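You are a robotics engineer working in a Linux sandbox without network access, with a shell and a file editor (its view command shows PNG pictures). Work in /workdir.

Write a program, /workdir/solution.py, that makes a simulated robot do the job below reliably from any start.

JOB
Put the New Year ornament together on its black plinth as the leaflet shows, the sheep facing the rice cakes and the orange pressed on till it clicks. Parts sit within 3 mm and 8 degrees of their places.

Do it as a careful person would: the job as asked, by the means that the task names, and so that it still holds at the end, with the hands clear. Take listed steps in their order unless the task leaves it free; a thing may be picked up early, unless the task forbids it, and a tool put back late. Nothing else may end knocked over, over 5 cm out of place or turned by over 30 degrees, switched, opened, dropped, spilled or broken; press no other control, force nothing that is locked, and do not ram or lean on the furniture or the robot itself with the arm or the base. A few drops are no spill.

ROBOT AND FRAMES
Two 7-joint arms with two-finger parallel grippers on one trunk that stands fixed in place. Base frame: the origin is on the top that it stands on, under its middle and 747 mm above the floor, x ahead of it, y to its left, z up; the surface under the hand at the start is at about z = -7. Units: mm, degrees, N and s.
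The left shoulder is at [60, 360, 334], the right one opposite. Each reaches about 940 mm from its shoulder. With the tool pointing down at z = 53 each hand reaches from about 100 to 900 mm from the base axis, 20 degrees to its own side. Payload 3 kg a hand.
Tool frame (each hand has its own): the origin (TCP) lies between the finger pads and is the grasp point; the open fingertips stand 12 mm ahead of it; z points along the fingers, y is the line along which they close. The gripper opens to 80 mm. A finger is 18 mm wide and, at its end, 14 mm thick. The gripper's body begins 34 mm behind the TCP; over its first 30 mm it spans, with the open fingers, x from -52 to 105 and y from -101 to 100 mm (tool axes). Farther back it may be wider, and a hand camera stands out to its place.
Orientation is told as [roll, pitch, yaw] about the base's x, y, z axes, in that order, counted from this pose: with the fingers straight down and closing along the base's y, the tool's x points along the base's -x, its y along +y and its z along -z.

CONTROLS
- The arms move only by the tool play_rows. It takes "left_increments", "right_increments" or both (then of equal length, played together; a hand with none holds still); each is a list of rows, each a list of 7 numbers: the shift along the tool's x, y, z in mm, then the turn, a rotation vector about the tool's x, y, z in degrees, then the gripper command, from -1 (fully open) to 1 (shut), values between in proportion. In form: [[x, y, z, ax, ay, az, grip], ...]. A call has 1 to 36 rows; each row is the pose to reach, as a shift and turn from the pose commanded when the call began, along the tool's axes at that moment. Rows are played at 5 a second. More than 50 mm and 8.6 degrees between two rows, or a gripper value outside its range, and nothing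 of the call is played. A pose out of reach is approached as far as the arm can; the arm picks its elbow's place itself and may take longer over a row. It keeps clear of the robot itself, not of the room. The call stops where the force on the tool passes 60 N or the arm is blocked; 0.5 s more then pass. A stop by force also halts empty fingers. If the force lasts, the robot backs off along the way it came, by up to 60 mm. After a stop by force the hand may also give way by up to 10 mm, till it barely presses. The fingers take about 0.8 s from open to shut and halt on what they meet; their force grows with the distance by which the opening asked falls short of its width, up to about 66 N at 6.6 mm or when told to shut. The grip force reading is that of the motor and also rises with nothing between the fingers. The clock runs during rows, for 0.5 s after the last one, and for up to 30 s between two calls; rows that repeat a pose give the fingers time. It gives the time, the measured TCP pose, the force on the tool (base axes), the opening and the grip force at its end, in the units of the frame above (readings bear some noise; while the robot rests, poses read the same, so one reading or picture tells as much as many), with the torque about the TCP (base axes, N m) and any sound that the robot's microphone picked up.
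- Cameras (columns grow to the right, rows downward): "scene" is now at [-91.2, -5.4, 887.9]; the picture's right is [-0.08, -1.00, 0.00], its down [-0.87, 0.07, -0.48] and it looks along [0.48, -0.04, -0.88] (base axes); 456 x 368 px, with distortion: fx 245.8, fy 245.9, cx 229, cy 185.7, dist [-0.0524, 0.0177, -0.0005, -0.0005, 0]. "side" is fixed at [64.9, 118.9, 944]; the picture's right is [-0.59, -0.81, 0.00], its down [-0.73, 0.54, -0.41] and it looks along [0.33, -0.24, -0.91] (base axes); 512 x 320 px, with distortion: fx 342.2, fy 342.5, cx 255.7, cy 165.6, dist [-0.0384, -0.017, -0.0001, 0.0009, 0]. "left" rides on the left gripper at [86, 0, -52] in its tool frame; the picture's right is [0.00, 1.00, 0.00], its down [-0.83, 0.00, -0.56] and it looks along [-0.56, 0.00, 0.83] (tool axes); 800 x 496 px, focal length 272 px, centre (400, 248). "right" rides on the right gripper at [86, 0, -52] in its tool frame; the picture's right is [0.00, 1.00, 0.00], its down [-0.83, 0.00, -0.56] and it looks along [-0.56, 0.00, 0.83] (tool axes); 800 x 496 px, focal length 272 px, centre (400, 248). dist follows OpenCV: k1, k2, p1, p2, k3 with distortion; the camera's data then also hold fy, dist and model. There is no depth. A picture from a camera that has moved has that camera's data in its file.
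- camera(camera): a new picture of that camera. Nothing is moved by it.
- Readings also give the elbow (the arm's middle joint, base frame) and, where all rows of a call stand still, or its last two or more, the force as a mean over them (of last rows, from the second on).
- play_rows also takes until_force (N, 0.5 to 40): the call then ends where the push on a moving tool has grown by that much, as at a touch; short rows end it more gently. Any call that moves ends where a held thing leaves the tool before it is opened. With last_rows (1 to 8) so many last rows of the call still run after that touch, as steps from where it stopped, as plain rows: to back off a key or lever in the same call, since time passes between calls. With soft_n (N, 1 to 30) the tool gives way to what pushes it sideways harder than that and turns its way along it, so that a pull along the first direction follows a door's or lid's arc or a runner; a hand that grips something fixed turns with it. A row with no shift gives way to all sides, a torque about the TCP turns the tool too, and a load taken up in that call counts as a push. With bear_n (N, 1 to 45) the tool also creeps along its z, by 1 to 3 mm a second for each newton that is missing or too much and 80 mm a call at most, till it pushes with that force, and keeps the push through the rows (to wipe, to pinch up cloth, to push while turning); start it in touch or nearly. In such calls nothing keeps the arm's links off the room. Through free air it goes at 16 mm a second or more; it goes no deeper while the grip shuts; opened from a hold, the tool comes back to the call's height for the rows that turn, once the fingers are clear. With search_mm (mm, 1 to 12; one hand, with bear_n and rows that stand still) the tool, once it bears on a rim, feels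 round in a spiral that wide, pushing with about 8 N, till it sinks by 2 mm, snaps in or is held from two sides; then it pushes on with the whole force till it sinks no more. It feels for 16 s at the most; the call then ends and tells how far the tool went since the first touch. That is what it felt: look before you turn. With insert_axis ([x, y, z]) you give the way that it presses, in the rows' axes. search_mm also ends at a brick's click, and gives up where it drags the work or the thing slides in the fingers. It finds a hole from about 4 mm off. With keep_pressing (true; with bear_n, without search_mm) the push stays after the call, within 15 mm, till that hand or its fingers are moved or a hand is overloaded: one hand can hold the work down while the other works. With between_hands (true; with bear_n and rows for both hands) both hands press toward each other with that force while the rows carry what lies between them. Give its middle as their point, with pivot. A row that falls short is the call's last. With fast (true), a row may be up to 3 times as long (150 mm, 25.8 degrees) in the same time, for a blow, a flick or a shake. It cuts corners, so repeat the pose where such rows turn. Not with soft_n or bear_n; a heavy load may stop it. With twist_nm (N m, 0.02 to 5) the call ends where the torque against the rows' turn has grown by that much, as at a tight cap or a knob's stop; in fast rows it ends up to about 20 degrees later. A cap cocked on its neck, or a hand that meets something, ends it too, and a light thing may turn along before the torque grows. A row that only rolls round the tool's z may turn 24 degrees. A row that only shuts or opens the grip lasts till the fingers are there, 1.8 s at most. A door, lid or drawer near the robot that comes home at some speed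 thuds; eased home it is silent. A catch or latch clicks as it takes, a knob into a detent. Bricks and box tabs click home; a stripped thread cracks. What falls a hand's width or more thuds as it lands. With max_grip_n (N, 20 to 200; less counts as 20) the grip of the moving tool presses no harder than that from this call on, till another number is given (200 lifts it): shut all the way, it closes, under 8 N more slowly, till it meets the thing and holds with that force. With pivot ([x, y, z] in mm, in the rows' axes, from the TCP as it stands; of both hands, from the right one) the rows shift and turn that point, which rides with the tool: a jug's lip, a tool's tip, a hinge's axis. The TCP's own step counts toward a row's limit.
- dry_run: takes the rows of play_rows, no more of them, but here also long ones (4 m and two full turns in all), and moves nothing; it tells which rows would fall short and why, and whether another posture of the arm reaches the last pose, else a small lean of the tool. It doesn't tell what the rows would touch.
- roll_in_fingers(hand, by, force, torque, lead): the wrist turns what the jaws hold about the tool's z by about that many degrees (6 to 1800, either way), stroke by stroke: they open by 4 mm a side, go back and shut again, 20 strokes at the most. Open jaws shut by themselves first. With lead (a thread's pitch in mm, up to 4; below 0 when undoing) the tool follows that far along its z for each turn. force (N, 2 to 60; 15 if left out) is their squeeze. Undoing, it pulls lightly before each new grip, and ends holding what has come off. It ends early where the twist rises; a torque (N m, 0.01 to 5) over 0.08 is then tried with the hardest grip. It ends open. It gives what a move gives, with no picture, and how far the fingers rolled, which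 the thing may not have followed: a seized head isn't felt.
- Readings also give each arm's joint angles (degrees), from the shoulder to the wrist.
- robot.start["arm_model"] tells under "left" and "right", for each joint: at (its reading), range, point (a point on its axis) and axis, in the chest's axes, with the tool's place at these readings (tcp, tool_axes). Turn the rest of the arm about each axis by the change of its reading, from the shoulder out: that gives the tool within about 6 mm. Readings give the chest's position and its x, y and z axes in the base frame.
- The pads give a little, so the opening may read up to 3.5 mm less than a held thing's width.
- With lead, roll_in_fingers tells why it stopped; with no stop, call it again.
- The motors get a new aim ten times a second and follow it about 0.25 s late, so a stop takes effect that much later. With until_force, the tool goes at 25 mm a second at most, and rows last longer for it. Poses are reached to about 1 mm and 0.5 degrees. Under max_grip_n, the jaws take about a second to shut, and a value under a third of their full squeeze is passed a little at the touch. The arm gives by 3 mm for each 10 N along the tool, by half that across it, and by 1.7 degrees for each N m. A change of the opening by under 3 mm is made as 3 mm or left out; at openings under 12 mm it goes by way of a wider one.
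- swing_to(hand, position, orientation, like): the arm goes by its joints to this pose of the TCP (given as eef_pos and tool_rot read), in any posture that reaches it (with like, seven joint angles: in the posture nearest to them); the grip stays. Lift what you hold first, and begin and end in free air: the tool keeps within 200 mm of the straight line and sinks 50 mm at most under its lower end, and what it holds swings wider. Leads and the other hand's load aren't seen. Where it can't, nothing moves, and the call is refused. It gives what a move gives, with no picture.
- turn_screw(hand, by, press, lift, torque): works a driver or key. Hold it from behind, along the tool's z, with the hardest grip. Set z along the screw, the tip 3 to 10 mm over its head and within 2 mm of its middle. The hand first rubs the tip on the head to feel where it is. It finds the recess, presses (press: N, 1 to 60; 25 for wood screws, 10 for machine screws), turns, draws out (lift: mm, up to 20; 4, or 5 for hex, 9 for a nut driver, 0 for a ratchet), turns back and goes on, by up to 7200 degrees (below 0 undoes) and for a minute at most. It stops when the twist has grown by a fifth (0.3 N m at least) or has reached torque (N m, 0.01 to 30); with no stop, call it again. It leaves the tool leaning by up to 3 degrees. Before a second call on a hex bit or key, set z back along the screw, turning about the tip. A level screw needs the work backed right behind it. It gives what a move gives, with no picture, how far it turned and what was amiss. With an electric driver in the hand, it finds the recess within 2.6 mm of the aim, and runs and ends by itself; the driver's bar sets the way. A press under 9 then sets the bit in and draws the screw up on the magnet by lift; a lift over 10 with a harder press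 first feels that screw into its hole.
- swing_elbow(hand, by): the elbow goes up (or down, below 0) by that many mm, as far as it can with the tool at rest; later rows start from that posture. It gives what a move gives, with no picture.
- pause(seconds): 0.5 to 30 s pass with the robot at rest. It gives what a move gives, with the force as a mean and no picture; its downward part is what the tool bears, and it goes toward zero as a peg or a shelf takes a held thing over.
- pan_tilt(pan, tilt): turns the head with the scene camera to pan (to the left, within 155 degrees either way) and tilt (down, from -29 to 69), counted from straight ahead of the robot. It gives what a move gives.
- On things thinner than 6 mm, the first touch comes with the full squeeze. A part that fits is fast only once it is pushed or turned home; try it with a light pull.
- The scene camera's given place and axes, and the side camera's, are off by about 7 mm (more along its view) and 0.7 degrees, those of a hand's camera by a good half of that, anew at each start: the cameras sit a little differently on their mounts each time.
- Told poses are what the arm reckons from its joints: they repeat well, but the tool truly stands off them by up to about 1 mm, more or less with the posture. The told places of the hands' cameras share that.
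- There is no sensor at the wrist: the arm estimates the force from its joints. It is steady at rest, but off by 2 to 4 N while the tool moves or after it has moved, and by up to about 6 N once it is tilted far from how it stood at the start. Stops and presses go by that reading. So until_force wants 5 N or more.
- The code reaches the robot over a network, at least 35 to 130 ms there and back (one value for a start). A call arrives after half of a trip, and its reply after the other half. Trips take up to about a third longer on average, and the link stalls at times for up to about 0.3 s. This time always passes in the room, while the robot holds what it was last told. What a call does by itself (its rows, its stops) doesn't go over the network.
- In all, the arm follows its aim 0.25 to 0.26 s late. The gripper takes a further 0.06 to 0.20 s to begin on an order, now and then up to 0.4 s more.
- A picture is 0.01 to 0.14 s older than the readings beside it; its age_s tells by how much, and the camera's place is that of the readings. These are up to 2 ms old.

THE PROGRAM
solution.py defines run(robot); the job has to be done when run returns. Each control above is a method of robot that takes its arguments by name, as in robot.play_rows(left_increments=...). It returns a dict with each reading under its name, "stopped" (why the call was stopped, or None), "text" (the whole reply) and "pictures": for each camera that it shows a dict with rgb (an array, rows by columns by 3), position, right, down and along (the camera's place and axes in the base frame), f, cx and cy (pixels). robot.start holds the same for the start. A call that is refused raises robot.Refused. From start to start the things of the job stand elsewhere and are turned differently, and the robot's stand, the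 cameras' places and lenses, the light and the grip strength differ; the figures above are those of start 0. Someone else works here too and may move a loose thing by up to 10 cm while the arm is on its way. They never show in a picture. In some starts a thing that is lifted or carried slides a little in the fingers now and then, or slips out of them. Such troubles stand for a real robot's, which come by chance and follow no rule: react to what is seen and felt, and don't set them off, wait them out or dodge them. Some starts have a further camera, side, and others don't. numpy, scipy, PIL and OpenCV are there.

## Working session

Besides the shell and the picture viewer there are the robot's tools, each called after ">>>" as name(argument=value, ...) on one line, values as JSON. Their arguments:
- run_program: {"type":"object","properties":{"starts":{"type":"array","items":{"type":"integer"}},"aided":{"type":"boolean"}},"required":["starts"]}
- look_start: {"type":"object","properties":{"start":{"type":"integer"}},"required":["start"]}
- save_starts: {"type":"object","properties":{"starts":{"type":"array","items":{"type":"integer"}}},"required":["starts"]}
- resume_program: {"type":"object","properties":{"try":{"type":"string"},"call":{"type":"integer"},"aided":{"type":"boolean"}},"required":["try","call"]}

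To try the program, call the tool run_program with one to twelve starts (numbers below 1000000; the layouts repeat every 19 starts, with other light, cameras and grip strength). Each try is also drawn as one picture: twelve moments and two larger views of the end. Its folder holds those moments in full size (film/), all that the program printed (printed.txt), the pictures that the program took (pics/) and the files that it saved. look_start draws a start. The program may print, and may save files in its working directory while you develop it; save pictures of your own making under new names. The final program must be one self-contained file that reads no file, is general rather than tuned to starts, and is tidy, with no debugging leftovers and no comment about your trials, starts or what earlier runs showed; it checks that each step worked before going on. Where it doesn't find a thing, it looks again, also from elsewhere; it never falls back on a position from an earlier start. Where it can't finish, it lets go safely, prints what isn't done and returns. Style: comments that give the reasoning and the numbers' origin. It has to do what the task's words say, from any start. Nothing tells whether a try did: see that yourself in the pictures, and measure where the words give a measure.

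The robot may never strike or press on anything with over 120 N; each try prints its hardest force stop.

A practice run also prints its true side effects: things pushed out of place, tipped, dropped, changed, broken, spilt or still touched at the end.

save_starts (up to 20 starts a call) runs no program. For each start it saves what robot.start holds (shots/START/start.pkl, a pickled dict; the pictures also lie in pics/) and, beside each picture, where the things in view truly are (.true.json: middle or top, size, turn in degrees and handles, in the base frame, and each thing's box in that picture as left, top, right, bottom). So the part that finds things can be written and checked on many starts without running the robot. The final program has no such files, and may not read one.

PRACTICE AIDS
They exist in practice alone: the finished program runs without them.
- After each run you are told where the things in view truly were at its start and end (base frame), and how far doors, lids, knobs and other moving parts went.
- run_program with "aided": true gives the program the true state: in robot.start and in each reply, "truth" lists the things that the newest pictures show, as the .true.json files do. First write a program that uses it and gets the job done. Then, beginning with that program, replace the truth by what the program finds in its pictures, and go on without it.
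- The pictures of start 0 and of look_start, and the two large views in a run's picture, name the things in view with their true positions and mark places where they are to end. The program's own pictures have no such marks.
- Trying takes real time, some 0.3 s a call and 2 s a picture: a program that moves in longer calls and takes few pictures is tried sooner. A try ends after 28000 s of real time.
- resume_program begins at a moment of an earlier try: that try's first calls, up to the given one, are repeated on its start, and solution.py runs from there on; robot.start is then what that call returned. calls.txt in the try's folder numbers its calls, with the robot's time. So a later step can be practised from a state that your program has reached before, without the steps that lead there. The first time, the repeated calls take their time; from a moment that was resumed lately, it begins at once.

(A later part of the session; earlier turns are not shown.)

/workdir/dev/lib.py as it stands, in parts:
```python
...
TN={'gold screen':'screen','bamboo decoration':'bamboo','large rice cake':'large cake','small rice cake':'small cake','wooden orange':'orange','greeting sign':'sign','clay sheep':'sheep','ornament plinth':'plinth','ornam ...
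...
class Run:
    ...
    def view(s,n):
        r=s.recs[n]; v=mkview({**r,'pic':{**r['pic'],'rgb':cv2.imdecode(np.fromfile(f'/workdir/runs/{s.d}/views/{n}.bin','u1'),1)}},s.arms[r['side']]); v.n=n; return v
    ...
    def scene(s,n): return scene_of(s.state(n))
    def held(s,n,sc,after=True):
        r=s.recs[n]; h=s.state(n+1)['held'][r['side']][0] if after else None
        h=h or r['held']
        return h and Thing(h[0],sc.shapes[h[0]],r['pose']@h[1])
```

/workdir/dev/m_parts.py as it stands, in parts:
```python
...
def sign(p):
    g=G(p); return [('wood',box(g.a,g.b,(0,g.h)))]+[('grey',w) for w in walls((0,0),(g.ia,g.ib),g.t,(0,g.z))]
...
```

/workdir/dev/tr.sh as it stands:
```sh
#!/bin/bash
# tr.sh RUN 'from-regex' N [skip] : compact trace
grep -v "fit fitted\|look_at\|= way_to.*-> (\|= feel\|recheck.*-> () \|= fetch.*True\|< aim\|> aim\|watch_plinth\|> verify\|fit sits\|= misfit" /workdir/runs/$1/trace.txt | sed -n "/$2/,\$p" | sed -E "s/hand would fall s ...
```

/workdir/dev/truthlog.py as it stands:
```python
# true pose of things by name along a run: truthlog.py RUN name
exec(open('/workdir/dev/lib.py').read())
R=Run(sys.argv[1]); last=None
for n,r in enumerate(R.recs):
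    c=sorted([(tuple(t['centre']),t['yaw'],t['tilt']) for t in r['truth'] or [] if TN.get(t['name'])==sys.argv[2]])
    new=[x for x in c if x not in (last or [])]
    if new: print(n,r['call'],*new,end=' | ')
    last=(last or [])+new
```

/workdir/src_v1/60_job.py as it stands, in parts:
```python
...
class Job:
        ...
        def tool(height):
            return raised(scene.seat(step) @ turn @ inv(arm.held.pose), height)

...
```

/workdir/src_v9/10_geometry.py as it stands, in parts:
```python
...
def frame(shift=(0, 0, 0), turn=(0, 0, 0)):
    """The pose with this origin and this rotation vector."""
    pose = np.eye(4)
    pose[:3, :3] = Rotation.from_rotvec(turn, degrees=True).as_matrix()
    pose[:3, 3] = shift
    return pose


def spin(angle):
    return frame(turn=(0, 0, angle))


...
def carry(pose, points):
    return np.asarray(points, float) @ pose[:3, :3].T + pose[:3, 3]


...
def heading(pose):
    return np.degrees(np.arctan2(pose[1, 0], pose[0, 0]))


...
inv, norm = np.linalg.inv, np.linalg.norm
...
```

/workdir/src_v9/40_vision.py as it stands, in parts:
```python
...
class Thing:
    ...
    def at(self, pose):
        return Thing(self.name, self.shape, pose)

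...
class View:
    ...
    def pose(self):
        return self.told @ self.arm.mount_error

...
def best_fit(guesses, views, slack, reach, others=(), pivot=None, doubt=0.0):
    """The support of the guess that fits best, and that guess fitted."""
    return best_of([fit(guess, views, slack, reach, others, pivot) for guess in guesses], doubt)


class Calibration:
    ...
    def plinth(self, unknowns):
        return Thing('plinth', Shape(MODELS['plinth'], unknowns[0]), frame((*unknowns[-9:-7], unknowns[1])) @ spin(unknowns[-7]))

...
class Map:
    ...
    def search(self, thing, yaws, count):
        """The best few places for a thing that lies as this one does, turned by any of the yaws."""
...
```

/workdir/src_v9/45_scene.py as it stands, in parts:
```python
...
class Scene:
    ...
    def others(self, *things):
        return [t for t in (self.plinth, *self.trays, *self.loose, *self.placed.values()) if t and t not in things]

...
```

```bash
cd /workdir && cat > /tmp/scr2.py <<'E'
exec(open('/workdir/dev/lib.py').read())
import re
rows=[]
for f in sorted(glob.glob('runs/0[2-3]*_start*/trace.txt')):
    if f<'runs/021': continue
    d=f.split('/')[1]
    try: R=Run(d)
    except Exception: continue
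    L=open(f).read().split('\n'); held=None; on=False; lastview=None; done=False
    for l in L:
        if '> insert' in l: held=l.split()[-1]
        m=re.search(r'watch_held \w+ view(\d+) -> ([\d.]+)',l)
        if m:
            lastview=int(m.group(1))
            if on: vs.append(lastview)
        if '> lower' in l and held=='screen' and not done: on=True; vs=[lastview]
        if on and '< lower' in l: on=False; done=True; res=l.split()[-1]
    if not done: continue
    out=[]
    for n in vs[:5]:
        T={TN.get(t['name']):t for t in R.recs[n].get('truth') or []}
        if 'screen' not in T or 'plinth' not in T: out.append(None); continue
        p,s=T['plinth'],T['screen']; sc=R.scene(n+1)
        e=carry(spin(-heading(sc.plinth.pose)),np.array(s['centre'])-p['centre'])
        h=R.held(n,sc); be=carry(inv(sc.plinth.pose),h.middle) if h else np.zeros(3)
        sg=np.sign(R.recs[n]['pose'][:3,0]@sc.plinth.pose[:3,0])
        out.append('x%+.1f(%+.1f) y%+.1f(%+.1f) t%d'%(sg*e[0],sg*be[0],e[1]-54*sc.scale,be[1]-54*sc.scale,s['tilt']))
    if out[0]: print(d,R.recs[vs[0]]['side'][0],' | '.join(map(str,out)))
E
python3 /tmp/scr2.py | cut -c1-190
```

```text
021_start35 l x-0.7(-0.1) y-0.3(-0.3) t0
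021_start40 r x-2.2(+0.4) y+0.3(+0.6) t0 | x-4.1(-3.7) y-0.2(-0.1) t0 | x-1.9(-1.7) y-0.6(-0.2) t1
021_start41 r x+0.3(-0.3) y+0.1(+0.6) t0
021_start42 r x-0.2(+0.1) y+0.9(+0.4) t1 | x-0.9(-0.8) y-0.4(-0.2) t0 | x-1.9(-1.2) y-0.7(-0.5) t1
021_start43 r x-0.2(-0.3) y+0.7(-0.1) t0
021_start44 r x+0.1(+0.5) y-0.1(+0.1) t0
021_start45 r x-0.4(-0.1) y-0.0(-0.2) t1
021_start46 l x-1.0(+0.2) y-0.1(+0.2) t0
021_start47 l x-0.4(-0.7) y+0.3(+0.1) t0
021_start48 r x-0.1(+0.7) y+0.3(+0.3) t0
021_start49 r x-0.5(-0.1) y-1.1(-0.4) t0
021_start50 l x-0.1(-0.1) y+0.3(-0.6) t0
022_start51 r x+1.9(+0.2) y+0.5(+0.1) t1 | x+1.9(+0.9) y+0.5(+0.0) t1
022_start52 r x+0.9(-0.6) y-0.0(+0.1) t0
022_start53 r x+0.6(+0.5) y-0.5(-0.2) t0
022_start54 l x-0.8(-0.2) y-0.3(-0.8) t0
022_start55 l x+1.6(+0.5) y-0.4(-0.2) t0
022_start56 r x-1.2(-1.3) y-1.4(+0.5) t1
022_start57 r x-0.6(-0.3) y-0.5(-0.3) t0
022_start58 r x+0.2(+0.0) y+0.4(+0.3) t0
022_start59 r x-0.6(-0.5) y-0.3(+0.2) t0
022_start60 r x-0.5(+0.4) y-0.4(-0.2) t0
022_start61 l x+0.2(+0.4) y+0.8(+0.8) t1
022_start62 r x+0.6(+0.5) y+0.2(-0.2) t0
024_start65 l x+0.3(-0.4) y-0.9(+0.0) t0
024_start67 r x+0.8(+0.1) y+0.1(+0.3) t0
024_start68 r x+0.4(+0.2) y+0.0(+0.3) t0
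024_start71 r x-0.8(-0.9) y+0.0(-0.4) t0
034_start0 r x-0.5(-0.8) y-0.4(+0.3) t0
034_start10 r x+0.9(-0.3) y+0.1(-0.0) t1
034_start16 l x-0.5(+0.7) y-0.4(-0.5) t0 | x-1.4(-0.3) y-0.7(-0.4) t1 | x-3.6(-1.5) y-0.3(-0.5) t0
034_start3 r x+0.4(+0.0) y+0.1(+0.1) t1
034_start4 l x-1.2(+0.6) y-0.7(-0.3) t0 | x-1.0(+1.2) y+0.3(-0.3) t1 | x-2.9(-1.0) y+0.8(+0.2) t1
034_start5 r x+0.0(-0.3) y+0.7(+0.4) t0
034_start6 r x+0.0(-0.7) y+0.0(+0.4) t0
034_start8 l x+0.1(-0.3) y+0.3(+0.5) t0
035_start0 r x-0.5(-0.1) y-0.5(+0.4) t1
035_start1 r x+314.0(+311.1) y-268.6(-269.5) t3 | x+314.0(+310.8) y-268.6(-269.2) t2 | x+313.4(+310.4) y-269.8(-270.8) t3 | x+316.2(+315.6) y-268.9(-269.3) t5
035_start10 r x+0.9(-0.1) y+0.1(-0.2) t0
035_start12 l x-0.1(-0.1) y+0.3(-0.2) t0
035_start13 r x-0.1(+0.1) y+0.2(+0.0) t0
035_start18 r x+9.4(-0.1) y+2.2(+0.2) t10 | x+9.4(-0.2) y+2.2(-0.7) t9 | x+7.4(+1.4) y+1.8(+0.5) t8 | x+6.7(+0.4) y+0.6(-1.0) t8 | x+6.2(-0.2) y+2.5(+0.5) t8
035_start5 r x+0.6(-0.2) y+0.0(+0.1) t0 | x+1.5(-0.1) y-0.6(+0.5) t0
035_start9 l x+0.6(+0.4) y+0.5(-0.4) t1
036_start0 r x+0.6(+0.2) y+0.5(-0.0) t0
036_start1 r x+0.9(-0.1) y+0.1(+0.1) t0 | x+1.2(-0.0) y-0.9(-0.8) t1
036_start12 l x-0.9(-0.0) y-0.4(-0.2) t0
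036_start16 r x+2.4(-0.0) y-0.4(-0.1) t1 | x+2.1(+0.0) y+0.5(+1.0) t1 | x+0.2(-1.1) y-0.1(+0.7) t1 | x+2.1(+1.1) y+0.5(+0.7) t1 | x+1.8(-0.3) y+1.5(+2.0) t1
037_start0 r x-0.5(-0.7) y-0.4(-0.4) t0
037_start10 r x+0.8(+0.3) y+0.1(-0.2) t1
037_start12 l x-0.1(+0.2) y+0.3(-0.4) t0
037_start16 l x-0.5(+0.7) y-0.4(-0.3) t0 | x-2.4(-1.4) y-1.0(-0.4) t1 | x-1.5(-1.9) y-0.7(+0.1) t1 | x+2.7(+1.7) y-0.5(-0.2) t0
037_start2 r x-2.0(-0.1) y+0.4(-0.5) t1
037_start4 l x-1.2(-0.8) y+0.2(-0.1) t0
038_start12 l x-0.0(+0.6) y+0.4(+0.3) t0
038_start13 r x+0.6(+0.0) y+0.8(+0.1) t0
038_start15 r x-0.6(-0.6) y-0.4(-0.1) t0
038_start18 r x+0.8(+0.7) y-0.7(-1.1) t0
038_start3 r x-0.5(+0.0) y-0.4(+0.1) t1
038_start5 r x+0.7(-0.2) y+0.0(-0.2) t1
038_start6 r x+0.2(-0.9) y-0.9(-0.5) t0
038_start9 l x+2.0(-0.2) y-0.2(-1.3) t1
039_start13 r x+1.6(-0.3) y-0.0(-0.1) t0 | x+3.8(+1.3) y+0.3(-0.4) t0
039_start15 r x-0.6(+0.5) y-0.4(+0.2) t0
039_start3 r x+1.0(+0.4) y+0.5(+0.6) t0
039_start6 r x+1.2(+0.5) y-0.7(-0.4) t1 | x+2.2(-0.3) y-0.4(-0.0) t3 | x+1.2(-1.2) y-0.7(+0.2) t3 | x+4.1(+1.3) y+0.2(+1.0) t4
039_start8 l x-1.2(-0.3) y-0.1(+0.4) t1
039_start9 l x-0.5(-0.0) y+0.3(-0.5) t0
```

```bash
cd /workdir && export OMP_NUM_THREADS=1 OPENBLAS_NUM_THREADS=1; grep -n "^FOUND\|^SURE\|CLEARLY\|DOUBTED =" src/40_vision.py | head; sed -n 150,208p src/40_vision.py; cat > /tmp/scr3.py <<'E'
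exec(open('/workdir/dev/lib.py').read())
import re
for d in '039_start6 035_start18 035_start1 034_start4 037_start2 036_start16 034_start16 021_start40 037_start16'.split():
    R=Run(d); L=open(f'runs/{d}/trace.txt').read().split('\n'); held=None; on=False; lastview=None; done=False
    for l in L:
        if '> insert' in l: held=l.split()[-1]
        m=re.search(r'watch_held \w+ view(\d+) -> ([\d.]+)',l)
        if m:
            lastview=int(m.group(1))
            if on: vs.append(lastview)
        if '> lower' in l and held=='screen' and not done: on=True; vs=[lastview]
        if on and '< lower' in l: on=False; done=True
    for n in vs[:4]:
        v=R.view(n); sc=R.scene(n); h=R.held(n,sc,after=False); v.held=[]; tool=R.recs[n]['pose']; hold=inv(tool)@h.pose
        T={TN.get(t['name']):t for t in R.recs[n].get('truth') or []}
        out=[]
        for a in (-12,-9,-6,-3,0,3,6,9,12):
            s,seen=best_fit([h.at(tool@frame(turn=(0,a,0))@hold)],[v],(0.8,0.7,0.7,0.7,1.5,1.5),5,sc.others(),tool)
            out.append('%2.0f'%(100*s))
        print(d,n,'t',T['screen']['tilt'],' '.join(out))
E
python3 /tmp/scr3.py
```

```text
10:SURE, FOUND, DOUBTED = 0.5, 0.3, 0.2  # a thing in its place has a support of 0.4 to 0.8, a mere guess of about 0.1
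11:CHANCE, CLEARLY = 0.04, 0.06  # by chance, a wrong fit may be better than the right one by the first, hardly by the second
        strength *= 1 - sure * np.clip(0.6 - 1.2 * agreement, 0, 1)
        strength *= (0.6 + 0.4 * likeness(tones[:, :-6], paints[0, :, None])) * (0.6 + 0.4 * likeness(tones[:, 6:], paints[1, :, None]))
        offsets = offsets[3:-3] + 0.25 * (before - after) / np.minimum(before - 2 * here + after, -1e-6)
        best = np.arange(len(pixels)), (strength * np.exp(-(np.minimum(np.abs(offsets), 99) / reach) ** 2)).argmax(1)
        self.strengths = strength[best]
        self.offsets = np.where(self.strengths > 0, offsets[best], 0)
        # The models are good to about 0.15 mm. Errors along an outline hang together, so many points
        # tell little more than twenty.
        noise = np.hypot(0.15 + reach / 15, 0.15 * view.focal / norm(self.points - view.pose[:3, 3], axis=1))
        self.weights = self.strengths * self.counts / (1 + (self.offsets / (0.3 + reach / 4)) ** 2) ** 2
        self.weights *= 20 / (20 + len(pixels)) / noise ** 2

    def slopes(self):
        """How far the offsets move with a shift of each point along the base's axes."""
        local = carry(inv(self.view.pose), self.points)
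        slopes = self.view.focal / local[:, 2:] * np.c_[self.normals, -(self.normals * local[:, :2]).sum(1) / local[:, 2]]
        return slopes @ self.view.pose[:3, :3].T


def support(thing, views, others=()):
    """The share of a thing's outline that the pictures bear out, and how many of its points they show."""
    found = shown = 0
    for view in views:
        edges = Edges(thing, view, 2, others)
        found += (edges.counts * edges.strengths * np.exp(-(edges.offsets / 1.3) ** 2)).sum()
        shown += edges.counts.sum()
    return found / (shown + 3), shown


def fit(thing, views, slack, reach, others=(), pivot=None, shift=(0, 0, 0)):
    """The thing moved onto its edges in the pictures, which are looked for that many pixels far at first; gives its
    support, and the thing. slack is how far it may be off, in shifts along and turns about the axes of pivot.
    The fit begins with the shift, of which it keeps only as much as the edges call for."""
    pivot, slack = frame(thing.middle) if pivot is None else pivot, np.array(slack, float)
    start, unknowns = inv(pivot) @ thing.pose, np.r_[shift, np.zeros(3)]
    thing = thing.at(pivot @ frame(shift) @ start)
    for reach in np.geomspace(reach, 1.5, 5):
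        normal, pull = np.diag(slack ** -2), -unknowns / slack ** 2
        for view in views:
            edges = Edges(thing, view, reach, others, max(2.5, reach * 0.7))
            if len(edges.points):
                slopes, levers = edges.slopes() @ pivot[:3, :3], carry(inv(pivot), edges.points) - unknowns[:3]
                rows = np.c_[slopes, np.radians(np.cross(levers, slopes))]
                normal += rows.T @ (rows * edges.weights[:, None])
                pull += rows.T @ (edges.offsets * edges.weights)
        unknowns += np.linalg.solve(normal, pull)
        thing = thing.at(pivot @ frame(unknowns[:3], unknowns[3:]) @ start)
    return support(thing, views, others)[0], thing


def best_of(fits, doubt=0.0):
    """The best of some pairs of a support and a thing; to beat the first, another has to be better by doubt."""
    return max(fits, key=lambda found: found[0] + doubt * (found is fits[0]))


def best_fit(guesses, views, slack, reach, others=(), pivot=None, doubt=0.0):
    """The support of the guess that fits best, and that guess fitted."""
    return best_of([fit(guess, views, slack, reach, others, pivot) for guess in guesses], doubt)

039_start6 23 t 1 59 55 56 61 65 49 52 51 49
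039_start6 24 t 3 34 34 33 39 45 56 39 35 32
039_start6 25 t 3 54 44 51 50 52 52 39 36 31
039_start6 26 t 4 34 48 46 52 56 50 40 34 31
035_start18 27 t 10 34 39 38 39 45 52 36 42 35
035_start18 28 t 9 27 32 31 33 40 47 52 45 51
035_start18 29 t 8 34 38 37 38 43 47 40 39 44
035_start18 30 t 8 37 34 41 40 46 45 40 27 31
035_start1 69 t 3 34 35 45 60 67 68 64 44 42
035_start1 70 t 2 21 27 36 47 53 56 53 47 42
035_start1 71 t 3 28 29 37 45 55 59 53 44 34
035_start1 72 t 5 15 22 31 37 52 56 59 51 44
034_start4 24 t 0 46 41 42 44 43 38 35 40 39
034_start4 25 t 1 39 41 35 38 35 26 24 33 22
034_start4 26 t 1 45 41 39 38 38 40 38 41 42
037_start2 23 t 1 30 33 36 42 47 36 30 22 17
036_start16 30 t 1 47 50 54 60 60 51 42 37 34
036_start16 31 t 1 46 46 53 58 55 40 34 21 20
036_start16 32 t 1 44 48 56 60 62 48 39 36 35
036_start16 33 t 1 36 40 42 48 49 43 32 25 23
034_start16 23 t 0 40 36 37 36 45 41 32 31 32
034_start16 24 t 1 38 39 39 41 44 43 35 31 28
034_start16 25 t 0 38 39 40 36 37 39 34 31 28
021_start40 23 t 0 31 34 36 36 34 31 27 27 26
021_start40 24 t 0 27 28 29 31 34 32 30 26 26
021_start40 25 t 1 31 33 33 39 36 35 31 28 26
037_start16 23 t 0 31 33 37 39 44 39 33 32 30
037_start16 24 t 1 36 38 39 38 40 42 35 31 28
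037_start16 25 t 1 38 37 38 37 39 38 36 33 28
037_start16 26 t 0 38 35 42 44 42 41 34 30 29
```

```bash
cd /workdir && export OMP_NUM_THREADS=1 OPENBLAS_NUM_THREADS=1; python3 dev/truthlog.py 034_start4 screen; echo; W=200 dev/tr.sh 034_start4 '> take screen' 24 6; python3 dev/truthlog.py 035_start18 screen; echo;  W=200 dev/tr.sh 035_start18 '> take screen' 80 | grep -v "play r\|play l" | head -50
```

```text
0 11 ((361.0, -331.0, 57.0), -86.0, 0) | 21 101 ((362.0, -331.0, 87.0), -87.0, 0) | 22 105 ((301.0, -49.0, 161.0), 165.0, 1) | 23 107 ((303.0, -48.0, 106.0), 164.0, 1) | 24 109 ((303.0, -47.0, 86.0), 164.0, 0) | 25 114 ((303.0, -48.0, 81.0), 164.0, 1) | 26 120 ((301.0, -48.0, 81.0), 164.0, 1) | 27 123 ((305.0, -48.0, 76.0), 164.0, 7) | 35 155 ((305.0, -49.0, 76.0), 164.0, 7) | 
 99 66 play l 2 [0 0 0 0 0 0 1.] {'max_grip_n': 200} | pos [362.0, -329.1, 87.7] F [-0.6, 0.2, 0.5] gap 5.5 50.7 | 
 101 66 = watch_held left view21 -> 0.62 [-0.26 -0.29 83.84 0.21 -0.01 0.21 0 ]
 101 66 > insert left screen
 105 67 = watch_held left view22 -> 0.44 [-0.19 0.06 83.7 0.17 0.07 -0.04 0 ]
 106 67 = bring left ((0, [303.6 -48 16.2 -15.8 0 0 0 ])) -> [303.6 -48 16.2 -15.8 0 0 0 ] 
 107 68 = watch_held left view23 -> 0.40 [-0.06 0.12 83.58 0 0.11 -0.05 0 ]
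 108 68 play l 5 [-0.2 -0.7 19.7 -0.1 -0.3 0.1 1 ] uf8.0 | pos [304.3, -47.2, 116.6] F [-0.3, -0.3, 0.0] gap 5.5 50.6 | 
 109 70 = watch_held left view24 -> 0.27 [ 0.06 -0.01 83.61 0.17 -0.36 -0.21 0 ]
 109 70 > lower left [303.6 -47.6 15.8 -15.9 0 0 0 ] 11.32 [7]
 113 70 play l 8 [-0.2 0.6 14.7 0 0.2 0 1 ] uf8.0 | pos [304.6, -47.9, 111.5] F [-0.8, -1.5, -0.6] gap 5.5 50.9 | TOUCH 
 114 71 = watch_held left view25 -> 0.37 [ 0.16 0.13 83.76 0.15 0.02 -0.39 0 ]
 119 71 play l 8 [ 0.4 0.2 15.2 0.1 -0.2 0 1 ] uf8.0 | pos [302.5, -47.6, 111.9] F [-0.3, -0.1, 0.7] gap 5.5 51.5 | TOUCH 
 120 73 = watch_held left view26 -> 0.43 [ 0.06 0.43 95.15 0.17 -0.07 0.17 0 ]
 120 73 < lower -> True 
 121 73 play l 2 [ 0 0 0 0 0 0 0.6] {} | pos [302.6, -46.6, 111.8] F [-0.4, -0.3, -0.7] gap 16.6 0.1 | 
 123 73 > do bamboo
 127 75 > take bamboo[ 314.9 -358.4 3.3 0 -0.1 -34.7] Pick(left [ 72 -30 0 137 0 73 -143.] grip[ -1.3 1.4 53.9 180 0 -15 0 ] w18.3)
 131 76 settle bamboo (view29) 0.46 [ 0.14 0.8 -0.05 -0.03 0.01 1.13]
 133 76 settle bamboo (view29, view30) 0.49 [ 0.53 0.69 -0.13 -0.01 -0.01 1.38]
 135 77 play l 9 [ 0.2 0.2 25.1 -0.3 0.1 0.2 0.2] uf8.0 | pos [315.8, -356.7, 57.4] F [-1.2, 0.7, -0.2] gap 30.6 0.0 | 
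 136 77 play l 2 [0 0 0 0 0 0 1.] {'max_grip_n': 20} | pos [315.6, -356.9, 57.9] F [-0.3, 0.9, 2.5] gap 17.5 19.9 | 
 137 77 play l 2 [ 0 0 0 0 0 0 1.] {'max_grip_n': 200} | pos [315.4, -357.2, 58.0] F [-0.3, 0.3, 2.4] gap 17.0 51.1 | 
 139 78 = watch_held left view31 -> 0.55 [ -0.59 1.72 54.93 179.84 -2.84 -15.85 0 ]
 139 78 > insert left bamboo
0 11 ((484.0, -396.0, 61.0), -85.0, 0) | 20 92 ((484.0, -396.0, 91.0), -84.0, 1) | 21 100 ((242.0, -147.0, 134.0), 103.0, 10) | 22 105 ((250.0, -127.0, 162.0), 103.0, 6) | 23 109 ((260.0, -287.0, 253.0), 103.0, 6) | 24 112 ((210.0, -227.0, 252.0), 103.0, 6) | 25 115 ((243.0, -147.0, 164.0), 103.0, 10) | 26 117 ((243.0, -147.0, 109.0), 102.0, 11) | 27 119 ((243.0, -146.0, 94.0), 103.0, 10) | 28 125 ((243.0, -146.0, 93.0), 103.0, 9) | 29 131 ((243.0, -144.0, 92.0), 103.0, 8) | 30 137 ((244.0, -143.0, 92.0), 103.0, 8) | 31 142 ((242.0, -143.0, 92.0), 103.0, 8) | 32 148 ((244.0, -142.0, 92.0), 103.0, 8) | 33 154 ((242.0, -140.0, 92.0), 103.0, 8) | 35 165 ((245.0, -141.0, 170.0), 103.0, 6) | 36 167 ((245.0, -140.0, 113.0), 103.0, 6) | 37 169 ((245.0, -141.0, 94.0), 102.0, 6) | 38 174 ((245.0, -140.0, 90.0), 103.0, 5) | 39 180 ((245.0, -137.0, 90.0), 102.0, 5) | 40 186 ((246.0, -140.0, 89.0), 102.0, 4) | 41 192 ((246.0, -135.0, 89.0), 103.0, 4) | 42 196 ((244.0, -140.0, 83.0), 103.0, 5) | 43 201 ((244.0, -139.0, 80.0), 102.0, 8) | 168 719 ((243.0, -139.0, 80.0), 103.0, 8) | 203 873 ((242.0, -139.0, 110.0), 103.0, 8) | 204 881 ((243.0, -138.0, 80.0), 102.0, 8) | 211 906 ((243.0, -137.0, 110.0), 103.0, 8) | 212 910 ((241.0, -136.0, 181.0), 102.0, 3) | 213 912 ((242.0, -136.0, 111.0), 102.0, 3) | 214 914 ((242.0, -136.0, 92.0), 102.0, 3) | 215 919 ((243.0, -137.0, 83.0), 102.0, 4) | 216 925 ((243.0, -138.0, 83.0), 102.0, 3) | 217 931 ((243.0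, -136.0, 83.0), 102.0, 4) | 218 935 ((244.0, -137.0, 83.0), 103.0, 4) | 219 941 ((242.0, -137.0, 83.0), 103.0, 4) | 220 946 ((243.0, -139.0, 84.0), 103.0, 3) | 221 949 ((242.0, -135.0, 80.0), 103.0, 7) | 233 1000 ((243.0, -135.0, 110.0), 102.0, 7) | 234 1004 ((242.0, -136.0, 182.0), 103.0, 1) | 235 1006 ((243.0, -137.0, 111.0), 102.0, 2) | 236 1008 ((243.0, -135.0, 91.0), 102.0, 2) | 237 1013 ((243.0, -137.0, 84.0), 102.0, 2) | 238 1022 ((243.0, -136.0, 75.0), 103.0, 0) | 
 81 158 > take screen[ 484.4 -396.1 6 0.2 -0.3 -84.7] Pick(right [-10 -30 0 137 0 73 75.] grip[ 0.8 0 87.9 0 0 15 0 ] w5.9)
 84 158 settle screen (view18) 0.80 [-0.2 0.01 -0.18 -0.01 0.03 -0.02]
 86 158 settle screen (view18, view19) 0.62 [-0.15 0.2 -0.06 0.03 0.03 -0.01]
 92 158 = watch_held right view20 -> 0.64 [ 0.9 0.3 88.01 -0.07 0.06 15.06 0 ]
 92 158 > insert right screen
 93 159 INJECT screen -1 [ 484 -397 35.]
 100 159 = watch_held right view21 -> 0.50 [ 1 0.32 118.72 -0.1 -0.56 14.97 0 ]
 100 159 ! bring the screen has slid in the fingers
 100 159 ! insert the screen has slid in the fingers
 100 159 > look_round
 105 159 = way_to right [ 252.4 -241.2 227.9 102.5 -9.8 -2.2 0 ] -> None 
 109 160 = way_to right [ 202.4 -181.2 227.9 102.5 -9.8 -2.2 0 ] -> None 
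 112 160 > insert right screen
 115 161 = watch_held right view25 -> 0.48 [ 0.99 0.05 118.73 -0.02 -0.6 14.85 0 ]
 116 161 = bring right ((0, [ 243.2 -136.3 19 -77.4 0 0 0 ])) -> [ 243.2 -136.3 19 -77.4 0 0 0 ] 
 117 161 = watch_held right view26 -> 0.43 [ 0.99 -0.01 118.67 0.08 -0.5 14.91 0 ]
 119 163 = watch_held right view27 -> 0.44 [ 0.99 -0.11 118.73 0.08 -0.61 14.9 0 ]
 119 163 > lower right [ 243 -136.2 18.6 -77.4 0 0 0 ] 11.59 [7]
 120 163 MISS right [ 0.7 -1.3 -5.8 0.1 0.1 0.1] [ 40 -21.5 17.6 168.7 -7.3 41.9 -40.7]
 121 163 MISS right [ 0.2 -1.1 -3.5 0.5 0 -0.3] [ 39.9 -21.1 17.9 169.1 -7.9 41 -40.5]
 125 164 = watch_held right view28 -> 0.45 [ 0.97 0.14 123.88 0.38 -0.53 14.63 0 ]
 131 165 = watch_held right view29 -> 0.49 [ 3.96 0 123.51 0.47 -0.95 14.19 0 ]
 137 167 = watch_held right view30 -> 0.46 [ 3.84 0.24 123.51 0.46 -1.02 14.25 0 ]
 142 167 = watch_held right view31 -> 0.50 [ 3.86 -0.1 123.46 0.46 -0.95 14.18 0 ]
 148 169 = watch_held right view32 -> 0.49 [ 3.83 0.14 123.47 0.47 -1 14.31 0 ]
 154 169 = watch_held right view33 -> 0.52 [ 3.89 0.11 123.58 0.43 -1.01 14.05 0 ]
 160 170 = watch_held right view34 -> 0.52 [ 3.87 0.05 123.54 0.47 -0.97 14.18 0 ]
 161 170 < lower -> False 
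 165 171 = watch_held right view35 -> 0.58 [ 3.89 0.31 123.3 -0.14 -1.13 14.08 0 ]
 166 171 = bring right ((0, [ 243 -136.2 18.6 -77.4 0 0 0 ])) -> [ 243 -136.2 18.6 -77.4 0 0 0 ] 
 167 171 = watch_held right view36 -> 0.55 [ 3.99 -0.14 123.41 -0.16 -1.07 13.86 0 ]
 169 172 = watch_held right view37 -> 0.55 [ 3.98 0.16 123.44 -0.13 -1 13.77 0 ]
 169 172 > lower right [ 243.3 -136.1 18.8 -77.4 0 0 0 ] 11.59 ((0, 0), (2, 1.30), (-2, -1.30), (2, -1.30), (-2, 1.30))
 174 173 = watch_held right view38 -> 0.54 [ 3.93 -0.02 123.38 -0.09 -1.06 13.99 0 ]
 180 174 = watch_held right view39 -> 0.62 [ 4.25 0.46 123.74 -0.09 -1.4 13.25 0 ]
 186 175 = watch_held right view40 -> 0.61 [ 4.2 0.01 123.65 -0.07 -1.43 13.48 0 ]
 192 175 = watch_held right view41 -> 0.56 [ 4.01 0.25 123.5 -0.03 -0.86 13.84 0 ]
 196 176 = watch_held right view42 -> 0.69 [ 4.12 0.04 123.54 -0.1 -0.45 13.6 0 ]
 197 176 < lower -> True 
 199 176 MISS right [ 2.4 1.7 7.1 0 0 0 ] [ 43.6 -28.9 16.7 165.4 -3 51.8 -42.7]
 201 177 > do bamboo
 205 179 > take bamboo[193.5 181.4 -0.2 0.4 -0.4 109.4] Pick(right [ 68 -30 0 137 0 73 -101.] grip[ 0 -2.9 54.6 60 26 -15 0 ] w18.7)
 209 179 settle bamboo (view45) 0.62 [-0.53 0.14 -0.03 0.1 0.17 2.08]
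 211 179 settle bamboo (view45, view46) 0.59 [-0.72 0.25 0.03 0.13 0.21 1.96]
 217 182 = watch_held right view47 -> 0.44 [ -0.3 -2.99 55.94 58.63 25.52 -14.15 0 ]
 217 182 > insert right bamboo
 221 183 = watch_held right view48 -> 0.44 [ -0.37 -2.92 56.12 58.79 25.49 -14.21 0 ]
 222 183 = bring right ((0, [ 287.1 -208.5 18.8 -77.4 0 0 0 ])) -> [ 287.1 -208.5 18.8 -77.4 0 0 0 ] 
 223 185 = watch_held right view49 -> 0.45 [ -0.19 -3.17 55.88 61.13 26.72 -12.18 0 ]
 225 187 = watch_held right view50 -> 0.49 [ 0.09 -3.1 55.98 61.28 26.32 -12.05 0 ]
```

```bash
cd /workdir && sed -n '/^class Arm/,$p' src/30_arm.py
```

```text
class Arm:
    """One arm and its hand: where they are, and the calls that move them."""

    def __init__(self, robot, side):
        self.robot, self.side, self.model = robot, side, Kinematics(robot.start, side)
        self.shoulder = self.model.points[1]
        self.opening = OPEN
        self.held = None  # a Thing, with its pose in the tool's frame as last seen
        self.holds = []  # and that pose as the fingers took it, and as it lay after each slide
        self.width = 0.0  # the gap at which they took it
        self.clicked = False
        self.mount_error = np.eye(4)  # how its camera truly sits, counted from its told pose
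        self.note(robot.start)

    def note(self, reply):
        self.reply = reply
        self.pose = frame(reply[self.side + '_eef_pos'])
        self.pose[:3, :3] = Rotation.from_euler('xyz', reply[self.side + '_tool_rot'], degrees=True).as_matrix()
        self.pose = self.pose @ DOWN
        self.joints = np.array(reply[self.side + '_joint angles'])
        self.gap = reply[self.side + '_finger_gap']
        self.clicked |= bool(re.search('heard:.*(snap|click)', reply.get('text') or ''))
        if self.held and (self.gap < 0.45 * self.width or 'left the tool' in (reply['stopped'] or '')):
            name, self.held = self.held.name, None
            self.grip(self.width + RELEASE)  # or they would shut on the peg, and lift the plinth by it
            raise Slip(f'the {name} slipped out of the fingers')

    def rows(self, poses):
        """Rows count from the measured pose, so that each call makes up for what the last fell short.
        Their rotation vectors keep growing past half a turn, so that the way round stays the same."""
        rows, turn = [], np.zeros(3)
        for step in inv(self.pose) @ np.array(poses):
            short = turn_of(step)
            turn = min((short, short - 360 * short / max(norm(short), 1e-9)), key=lambda option: norm(option - turn))
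            rows.append([*step[:3, 3].tolist(), *turn.tolist(), 1 - 2 * self.opening / OPEN])
        return {self.side + '_increments': rows}

    def gets_along(self, legs):
        """The robot's own word on whether the arm can follow a path without meeting itself."""
        stride = sum(map(len, legs)) // (36 - len(legs)) + 1
        poses = [pose for leg in legs for pose in leg[::-stride][::-1]]
        return not poses or 'would fall short' not in self.robot.dry_run(**self.rows(poses))['text']

    def play(self, poses, **options):
        """One call; returns why it stopped early, or None."""
        self.note(self.robot.play_rows(**self.rows(poses), **options))
        return self.reply['stopped']

    def travel(self, *legs):
        """Go through free air, halting after each leg so that no corner is cut."""
        for leg in legs:
            for k in range(0, len(leg), 20):  # 20 rows turn by less than half a turn
                end, stopped = leg[k:k + 20][-1], self.play(leg[k:k + 20])
                if not stopped and 3 < apart(self.pose, end)[0] < 20:  # the arm springs back after a push
                    stopped = self.play(line(self.pose, end))
                way, turn = apart(self.pose, end)
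                if stopped or way > 8 or turn > 4:
                    raise Trouble(f'the {self.side} arm did not get through ({stopped or "out of reach"})')

    def move(self, goal, step=ROW_MM):
        self.travel(line(self.pose, goal, step=step))

    def place(self, goal):
        """A move ends up to 1 mm off, and the sockets have half that for play; so make up for it."""
        for _ in range(3):
            self.move(goal, 10)
            if apart(self.pose, goal)[0] < 0.3:
                break

    def feel(self, goal, force=8.0, step=2.0):
        """Go straight to the goal, or till the hand meets something; returns how far it fell short.
        A stop comes 0.25 s late, which at 2 mm a row adds some 8 N."""
        self.play(line(self.pose, goal, step=max(step, apart(self.pose, goal)[0] / 35))[:36], until_force=force)
        return apart(self.pose, goal)[0]

    def bear(self, poses, force, **options):
        """Go through these poses, bearing straight down with that force."""
        self.play(poses, bear_n=force, insert_axis=(-self.pose[2, :3]).tolist(), **options)

    def grip(self, opening):
        self.opening = min(opening, OPEN)
        self.play([self.pose] * 2)

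    def pinch(self):
        """Shut the jaws, softly till they meet the part; at full speed they would knock it against what it stands on."""
        self.opening = 0
        for force in 20, 200:  # the least that can be asked, and no limit
            self.play([self.pose] * 2, max_grip_n=force)

    def look(self):
        return View(self.robot.camera(camera=self.side)['pictures'][self.side], self)

    def posture(self, bearing, yaw=0.0, elbow=0.0):
        """Joints that hold the hand about 400 mm up, well over the leaflet, pointing down with this yaw
        and at this bearing from the shoulder."""
        mirror = -SIDE[self.side]
        return np.array([mirror * (bearing - elbow * 0.8), -30, mirror * elbow, 137, 0, 73, mirror * (bearing - yaw)], float)

    def swing(self, joints, splits=3):
        """Go by the joints. A swing may not bulge by more than 200 mm, so a wide or a refused one is made in halves."""
        pose = self.model.forward(joints)[0]
        angles = Rotation.from_matrix((pose @ DOWN)[:3, :3]).as_euler('xyz', degrees=True)
        try:
            if abs(joints[0] - self.joints[0]) < 95 or not splits:
                self.note(self.robot.swing_to(hand=self.side, position=pose[:3, 3].tolist(),
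                                              orientation=angles.tolist(), like=joints.tolist()))
                if apart(self.pose, pose)[0] > 30:
                    raise Trouble(f'the {self.side} arm did not swing through')
                return
        except self.robot.Refused:
            if not splits:
                raise
        self.swing((self.joints + joints) / 2, splits - 1)
        self.swing(joints, splits - 1)
```

```bash
cd /workdir; sed -n 1,175p src/50_plan.py
```

```text
# ---------------------------------------------------------------- planning

HOVER = 70.0  # the hand looks at a part from this far back, and leaves it by as much
MOST_LEAN = 65.0

Grip = collections.namedtuple('Grip', 'pose width cost')  # pose: the tool in the part's frame
# A way to fetch a part: the posture to begin in, where the tool grips and how wide the jaws come there,
# the legs to over the part, and the rest of the way.
Pick = collections.namedtuple('Pick', 'arm joints grip tool opening legs rest')


@functools.lru_cache(None)
def grips(name, shape, scale):
    """The ways to hold a part: both pads meet it well, and the hand's body stays off it. The pads are soft,
    so a part that they meet far from their middles tips over between them, and a small slide loses it."""
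    found = []
    for point, yaws, cost, *turn in PINCHES[name]:
        for yaw, lean, back in itertools.product(yaws, range(-135, 136, 15), (0, 3, 5, 7, 9, 11)):
            pose = backed(tool_pose(np.multiply(point, scale), yaw, *turn) @ frame(turn=(0, lean, 0)), back)
            points = carry(inv(pose), shape.cloud)
            x, y, z = points.T
            passed, padded = y[(np.abs(x) < 10) & (z < 13)], points[(np.abs(x) < 9) & (-7 < z) & (z < 12)]
            if len(padded) and np.ptp(passed) - np.ptp(padded[:, 1]) < 0.8:
                ends = padded[:, 1].min(), padded[:, 1].max()
                off = max(norm(padded[np.abs(padded[:, 1] - end) < 0.6].mean(0)[::2] - (0, 2.5)) for end in ends)
                pose = pose @ frame((0, sum(ends) / 2, 0))
                if off < 7.5 and HAND.distance(carry(inv(pose), shape.cloud[z < -25])).min(initial=99) > 3:
                    found.append(Grip(pose, np.ptp(ends), cost + 0.025 * off ** 2 + 0.03 * back))
    return found


def edge_grips(scale):
    """The ways to hold a sign that lies on its back. Only the pads' corners get at its edges, 1.5 mm past their
    middles, but it is light enough for that."""
    found = []
    for height, yaws, width in (50, (90, 270), 28), (35, (90, 270), 28), (31.8, (0, 180), 63.6):
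        for yaw, lean in itertools.product(yaws, range(-45, 46, 15)):
            pose = tool_pose((0, 0, height * scale), yaw, (90, 0, 0)) @ frame(turn=(0, lean, 0))
            found.append(Grip(frame((0, 1.5 - carry(pose, FINGER.corners)[:, 1].max(), 0)) @ pose, width * scale, 0))
    return found


def lean_cost(tool):
    lean = np.degrees(np.arccos(max(-1, min(1, -tool[2, 2]))))
    return (lean / 40) ** 2 if lean < MOST_LEAN else np.inf


def stretch_cost(arm, tool):
    """An arm works best with its wrist some 480 mm from its shoulder. It hardly folds to under 290, and on its way
    down the wrist passes the shoulder's height."""
    wrist = tool[:3, 3] - 210 * tool[:3, 2] - arm.shoulder
    return ((norm(wrist) - 480) / 350) ** 2 + max(0, 310 - norm((*wrist[:2], max(wrist[2], 0)))) / 15


class Planner:
    """Finds grips and ways that keep clear of the scene as it is now, leaving out the part in question."""

    def __init__(self, scene, part=None, leeway=0.0):
        self.scene, self.things = scene, scene.others(part)
        self.leeway = leeway  # a plan that is under way may cut its margins by this much
        self.rated = {}  # how well the grips suit a list of goals, which doesn't depend on where the part comes from
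        easel = [Thing('easel', scene.shapes['easel'], scene.leaflet.pose)] if scene.leaflet else []
        # The screen has play in its slot, and may lean either way.
        leaning = [t.at(t.pose @ frame(turn=(lean, 0, 0))) for t in self.things if t.name == 'screen' for lean in (-3, 3)]
        self.room = Room(scene.table, [carry(t.pose, t.shape.cloud) for t in self.things + easel + leaning])
        self.top = max((carry(t.pose, t.shape.corners)[:, 2].max() - scene.table for t in self.things), default=0)

    def stance_cost(self, tool, gap, part, depth=0.0):
        """How bad it is to stand there round a part, to get away along the fingers or straight up out of a
        socket that deep, and to see the part or the socket's rim from there."""
        floor, body, fingers = part.bottom, np.inf, np.inf
        if fingertips(tool, gap) < floor + 1 - self.leeway:
            return np.inf
        for pose in [backed(tool, way) for way in (0, 12, 35, HOVER)] + [raised(tool, (depth + 30) * k) for k in (0.3, 0.6, 1)]:
            body, fingers = np.minimum((body, fingers), self.room.hand_clearance(pose, gap, floor))
            if body < 2 - self.leeway or fingers < 1.2 - self.leeway:
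                return np.inf
        eye, target = carry(raised(tool, 15), CAMERA), part.pose[:3, 3] + depth * UP if depth else part.middle
        hidden = any(thing.cast(eye, (target - eye)[None])[0][0] < 0.8 for thing in self.things)
        return (max(0, 15 - body) / 9) ** 2 + (max(0, 7 - fingers) / 4) ** 2 + hidden

    def clear(self, poses, gap, held, margin):
        for pose in poses:
            if min(self.room.hand_clearance(pose, gap)) < margin - self.leeway:
                return False
            if held and self.room.part_clearance(pose @ held.pose, held.shape) < min(margin, 15) - self.leeway:
                return False
        return True

    def reach(self, arm, joints, poses):
        """The joints at the end of a path, if the arm can follow it with its links clear."""
        track = arm.model.follow(joints, poses, 4 - 2 * self.leeway)
        if track is not None and all(self.room.arm_clearance(arm, q, pose) > 5 - 3 * self.leeway
                                     for q, pose in zip(track[::-2], poses[::-2])):
            return track[-1] if track else joints

    def route(self, arm, joints, start, goal, gap, held=None, lowest=0):
        """Up, across and down again: the three legs and the joints at their end, or None. Things may have been
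        moved, so it crosses over the tallest of them. It may bow forward, as the arm can't fold tightly
        enough to pass close by its shoulder."""
        hang = max(12, goal[2, 3] - carry(goal @ held.pose, held.shape.corners)[:, 2].min()) if held else 12
        level = max(min(start[2, 3], goal[2, 3]), self.scene.table + max(lowest, self.top + hang + 12))
        for extra, bow in itertools.product((0, 360, -360), (0, 70, 140)):
            if abs(wrap(unfold(goal)[3] - unfold(start)[3]) + extra) > 320 or bow > norm(goal[:2, 3] - start[:2, 3]) / 2:
                continue
            for height in np.arange(level, max(level, 400) + 1, 35):
                a, b = (raised(pose, max(0, height - pose[2, 3])) for pose in (start, goal))
                across = line(a, b, extra, 20, bow)
                ends = across[:2] + across[-2:] + line(b, goal, step=20)
                if self.clear(across[2:-2], gap, held, 22 - 4 * self.leeway) and self.clear(ends, gap, held, 2):
                    legs = [line(start, a), line(a, b, extra, bow=bow), line(b, goal)]
                    legs = [[] if np.allclose(leg[-1], begin) else leg for leg, begin in zip(legs, (start, a, b))]
                    end = self.reach(arm, joints, sum(legs, []))
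                    if end is not None:
                        return legs, end
                    break

    def postures(self, arm, tool):
        """Postures high over the table from which the arm may come down to that pose."""
        x, y, _ = backed(tool, 150)[:3, 3] - arm.shoulder
        bearing = np.clip(np.degrees(np.arctan2(y, x)), -75, 75)
        for elbow, turns in itertools.product((0, 30, -30), (0, 360, -360)):
            joints = arm.posture(bearing, unfold(tool)[3] + turns, elbow)
            roll = np.clip(joints[6], *arm.model.limits[:, 6] + (10, -10))
            if abs(roll - joints[6]) < 40:  # the other joints can make up for that much
                yield np.r_[joints[:6], roll]

    def placings(self, arm, part, grip, goals, depth):
        """The best few goals to which that arm can take a part in that grip, with their costs, best first."""
        def rated():
            rough = [(cost + lean_cost(goal @ grip.pose) + stretch_cost(arm, goal @ grip.pose), goal) for cost, goal in goals]
            for cost, goal in sorted((option for option in rough if option[0] < np.inf), key=lambda option: option[0]):
                cost += self.stance_cost(goal @ grip.pose, grip.width + RELEASE, part.at(goal), depth)
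                if cost < np.inf:
                    yield cost, goal

        return sorted(itertools.islice(rated(), 16), key=lambda option: option[0])

    def carries(self, arm, joints, start, part, grip, options, depth):
        """Ways to get the part from start to those goals, best first: each goal, the legs to over it, and the
        legs down to it and away."""
        def effort(option):
            return option[0] + abs(wrap(unfold(option[1] @ grip.pose)[3] - unfold(start)[3])) / 400

        for _, goal in sorted(options, key=effort)[:8]:
            tool = goal @ grip.pose
            over = raised(tool, depth + 25)
            way = self.route(arm, joints, start, over, grip.width, part.at(inv(grip.pose)))
            rest = [line(over, tool), line(tool, backed(tool, HOVER))]
            if way and self.reach(arm, way[1], sum(rest, [])) is not None:
                yield goal, way[0], rest

    def picks(self, arms, part, goals, depth, shunned=(), patience=200, askew=False):
        """Arms, postures and grips that take the part to one of the goals, best first. Candidates are rated by their
        leans at first, and fully only when they come to the top. With askew, the jaws may also come at the sheep
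        off its square and turn it as they shut; that hold is good enough for moving it aside."""
        if not goals:
            return
        flat = part.name == 'sign' and part.pose[2, 1] < -0.7
        ways = edge_grips(self.scene.scale) if flat else grips(part.name, part.shape, self.scene.scale)
        placings = self.rated.setdefault((part.name, flat, depth, np.array([goal for _, goal in goals]).tobytes()),
                                         functools.lru_cache(None)(lambda arm, k: self.placings(arm, part, ways[k], goals, depth)))
        queue, count, poses = [], itertools.count(), [(0, pose) for pose in turned(part.name, part.pose, 6)]
        if askew and part.name == 'sheep':
            poses += [(abs(a), frame(part.middle) @ spin(a) @ frame(-part.middle) @ part.pose) for a in (-30, -15, 15, 30)]
        for (k, grip), arm in itertools.product(enumerate(ways), arms):
            tools = [(twist, pose @ grip.pose) for twist, pose in poses if not twist or grip.width < 30]
            tools = [(twist, tool) for twist, tool in tools if lean_cost(tool) < np.inf]
            least = tools and min(cost + lean_cost(goal @ grip.pose) + stretch_cost(arm, goal @ grip.pose) for cost, goal in goals)
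            queue += [(grip.cost + twist / 6 + least + lean_cost(tool) + stretch_cost(arm, tool), next(count), least, 0,
                       (arm, k, tool, min(grip.width + twist / 3 + SPARE, OPEN))) for twist, tool in tools if least < np.inf]
        heapq.heapify(queue)
        failed = list(shunned) * 2
```

```bash
cd /workdir && export OMP_NUM_THREADS=1 OPENBLAS_NUM_THREADS=1; cat dev/ed.py; grep -n "def line" -A16 src/*.py | cut -d- -f3- | head -24; sed -n '/def settle/,/def cocked/p' src/45_scene.py; cat dev/trace.py | tail -30
```

```text
def sub(f,a,b):
    f='/workdir/'+f; s=open(f).read(); assert s.count(a)==1,(f,a[:60],s.count(a)); open(f,'w').write(s.replace(a,b))
def between(f,a,b,new):
    f='/workdir/'+f; s=open(f).read(); i=s.index(a); j=s.index(b,i) if b else len(s); open(f,'w').write(s[:i]+new+s[j:])
GEO,KIT,ARM,VIS,SCE,PLA,JOB=['src/'+n+'.py' for n in '10_geometry 20_kit 30_arm 40_vision 45_scene 50_plan 60_job'.split()]
src/30_arm.py:54:def line(start, goal, extra_turn=0, step=ROW_MM, bow=0.0):
    """Poses from start to goal, a row apart. Lean and yaw change apart, so the hand never leans more
    than at one of the ends; extra_turn (+-360) takes the yaw the long way round, and bow bends the
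    middle of the way forward."""
    a = unfold(start)
    change = unfold(goal) - a
    change[3] = wrap(change[3]) + extra_turn
    rows = int(max((norm(change[:3]) + 3 * bow) / step, (abs(change[3]) + norm(change[4:])) / ROW_DEGREES)) + 1
    shares = np.arange(1, rows + 1) / rows
    steps = a + np.outer(shares, change)
    steps[:, 0] += bow * np.sin(np.pi * shares)
    poses = np.tile(np.eye(4), (rows, 1, 1))
    turns = Rotation.from_rotvec(steps[:, 4:], degrees=True) * Rotation.from_euler('z', steps[:, 3], degrees=True)
    poses[:, :3, :3], poses[:, :3, 3] = turns.as_matrix() @ DOWN[:3, :3], steps[:, :3]
    return list(poses)


    def settle(self, thing, views, others, off=6.0, shift=(0, 0, 0)):
        """Fit a resting thing that is up to off mm out; gives its support and the thing."""
        views = nearest(views, thing)
        if not views:
            return 0, thing
        axis = thing.pose[:3, 2]
        rolls = thing.name in ('bamboo', *ROUND) and abs(axis[2]) < 0.3
        tilt = 0.3 if abs(axis[2]) > 0.99 else 4
        pivot, roll = frame(thing.middle) @ spin(np.degrees(np.arctan2(axis[1], axis[0]))), 30 if rolls else tilt
        if thing.name in RACKS and axis[2] > 0.99:  # a board may lean in its rack
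            pivot, roll = thing.pose, 2
        slack = off, off, 0.6, roll, tilt, 12 * min(1, 50 / thing.shape.radius)
        reach = np.clip(off * views[0].focal / norm(views[0].pose[:3, 3] - thing.middle), 3, 14)
        score, seen = fit(thing, views, slack, reach, others, pivot, shift)
        normal = seen.pose[:3, 1]
        if thing.name in RACKS and abs(normal[2]) > 0.996:  # a board lies flat if it seems to within 5 degrees and 3 mm
            levelling = frame(seen.middle, np.degrees(np.cross(normal, UP) * normal[2])) @ frame(-seen.middle)
            flat = self.grounded(seen.at(levelling @ seen.pose))
            seen = flat if norm(flat.middle - seen.middle) < 3 else seen
        return score, seen

    def pin_down(self, thing, views, others, off=6.0):
        """Like settle. But an edge may be taken for its neighbour, so a poor fit is begun again from all round."""
        fits = [self.settle(thing, views, others, min(off, 4))]
        if 'tray' in thing.name:  # set off by its rim's thickness, it still fits fairly
            fits += [self.settle(thing.at(fits[0][1].pose @ frame((x, y, 0))), views, others, 2)
                     for x in (-4, 0, 4) for y in (-4, 0, 4) if x or y]
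        if fits[0][0] < SURE:
            fits += [self.settle(thing, views, others, 0.75 * off, carry(spin(a), (0, off, 0))) for a in range(0, 360, 60)]
        return best_of(fits, CHANCE)

    def best_twin(self, thing, views, others):
        """Like settle, for the best of the poses that the thing may have been mistaken for and its own."""
        poses = [thing.pose @ twin for twin in [np.eye(4), *TWINS.get(thing.name, [])]]
        return max((self.settle(thing.at(pose), views, others, 3) for pose in poses), key=likelihood)

    def cocked(self, part, depth, views):
                held={a.side: (d(a.held), a.opening) for a in j.arms})
_jinit = Job.__init__
def _ji(self, robot): _jinit(self, robot); _job[0] = self
Job.__init__ = _ji
_wrap(Job, 'survey', True, lambda j: 'scale %.3f table %.1f ' % (j.scene.scale, j.scene.table) + ' '.join(_show(t) for t in j.scene.others()))
_wrap(Job, 'calibrate', True, lambda j, arm, v: _vec(arm.mount_error))
for _name in 'do', 'take', 'insert', 'search_table', 'look_round', 'press', 'press_from_above', 'slide_plinth', 'draw_out', 'straighten', 'put_down', 'lower', 'inspect', 'verify', 'aim', 'finish': _wrap(Job, _name, True)
_wrap(Job, 'recheck'); _wrap(Job, 'bring'); _wrap(Job, 'misfit'); _wrap(Job, 'look_at')
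_wrap(Job, 'watch_held', after=lambda j, arm, *a: arm.held and unfold(inv(arm.held.pose)))
_wrap(Job, 'watch_plinth', after=lambda j, *a: _show(j.scene.plinth))
_wrap(Scene, 'find'); _wrap(Job, 'fetch'); _wrap(Job, 'way_to'); _wrap(Arm, 'feel')
_settle = Scene.pin_down
def _st(self, thing, views, others, *a, **k):
    r = _settle(self, thing, views, others, *a, **k)
    if sys._getframe(1).f_code.co_name in ('take', 'insert', 'find_missing', 'seated'): _p('settle', thing.name, _show(views), '%.2f' % r[0], _vec(inv(thing.pose) @ r[1].pose))
    return r
import sys
Scene.pin_down = _st
_bf = best_fit
def best_fit(guesses, views, *a, **k):
    r = _bf(guesses, views, *a, **k); who = sys._getframe(1).f_code.co_name
    if who in ('sits', 'verify', 'fitted'):
        g = guesses[0].pose; ref = views[0].tool if who == 'fitted' else g
        _p('  fit', who, r[1].name, len(guesses), '%.2f' % r[0], _vec(inv(ref) @ r[1].pose @ inv(ref @ views[0].arm.holds[-1] if who == 'fitted' else g) @ ref).round(1))
    return r
_run = run
def run(robot):
    try: (globals().get('dev_run') or _run)(_Robot(robot))
    except Exception: _p(traceback.format_exc()); print(traceback.format_exc()[-600:])
    finally: pickle.dump((_views, _job[0] and _state()), open('views.pkl', 'wb'))
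```

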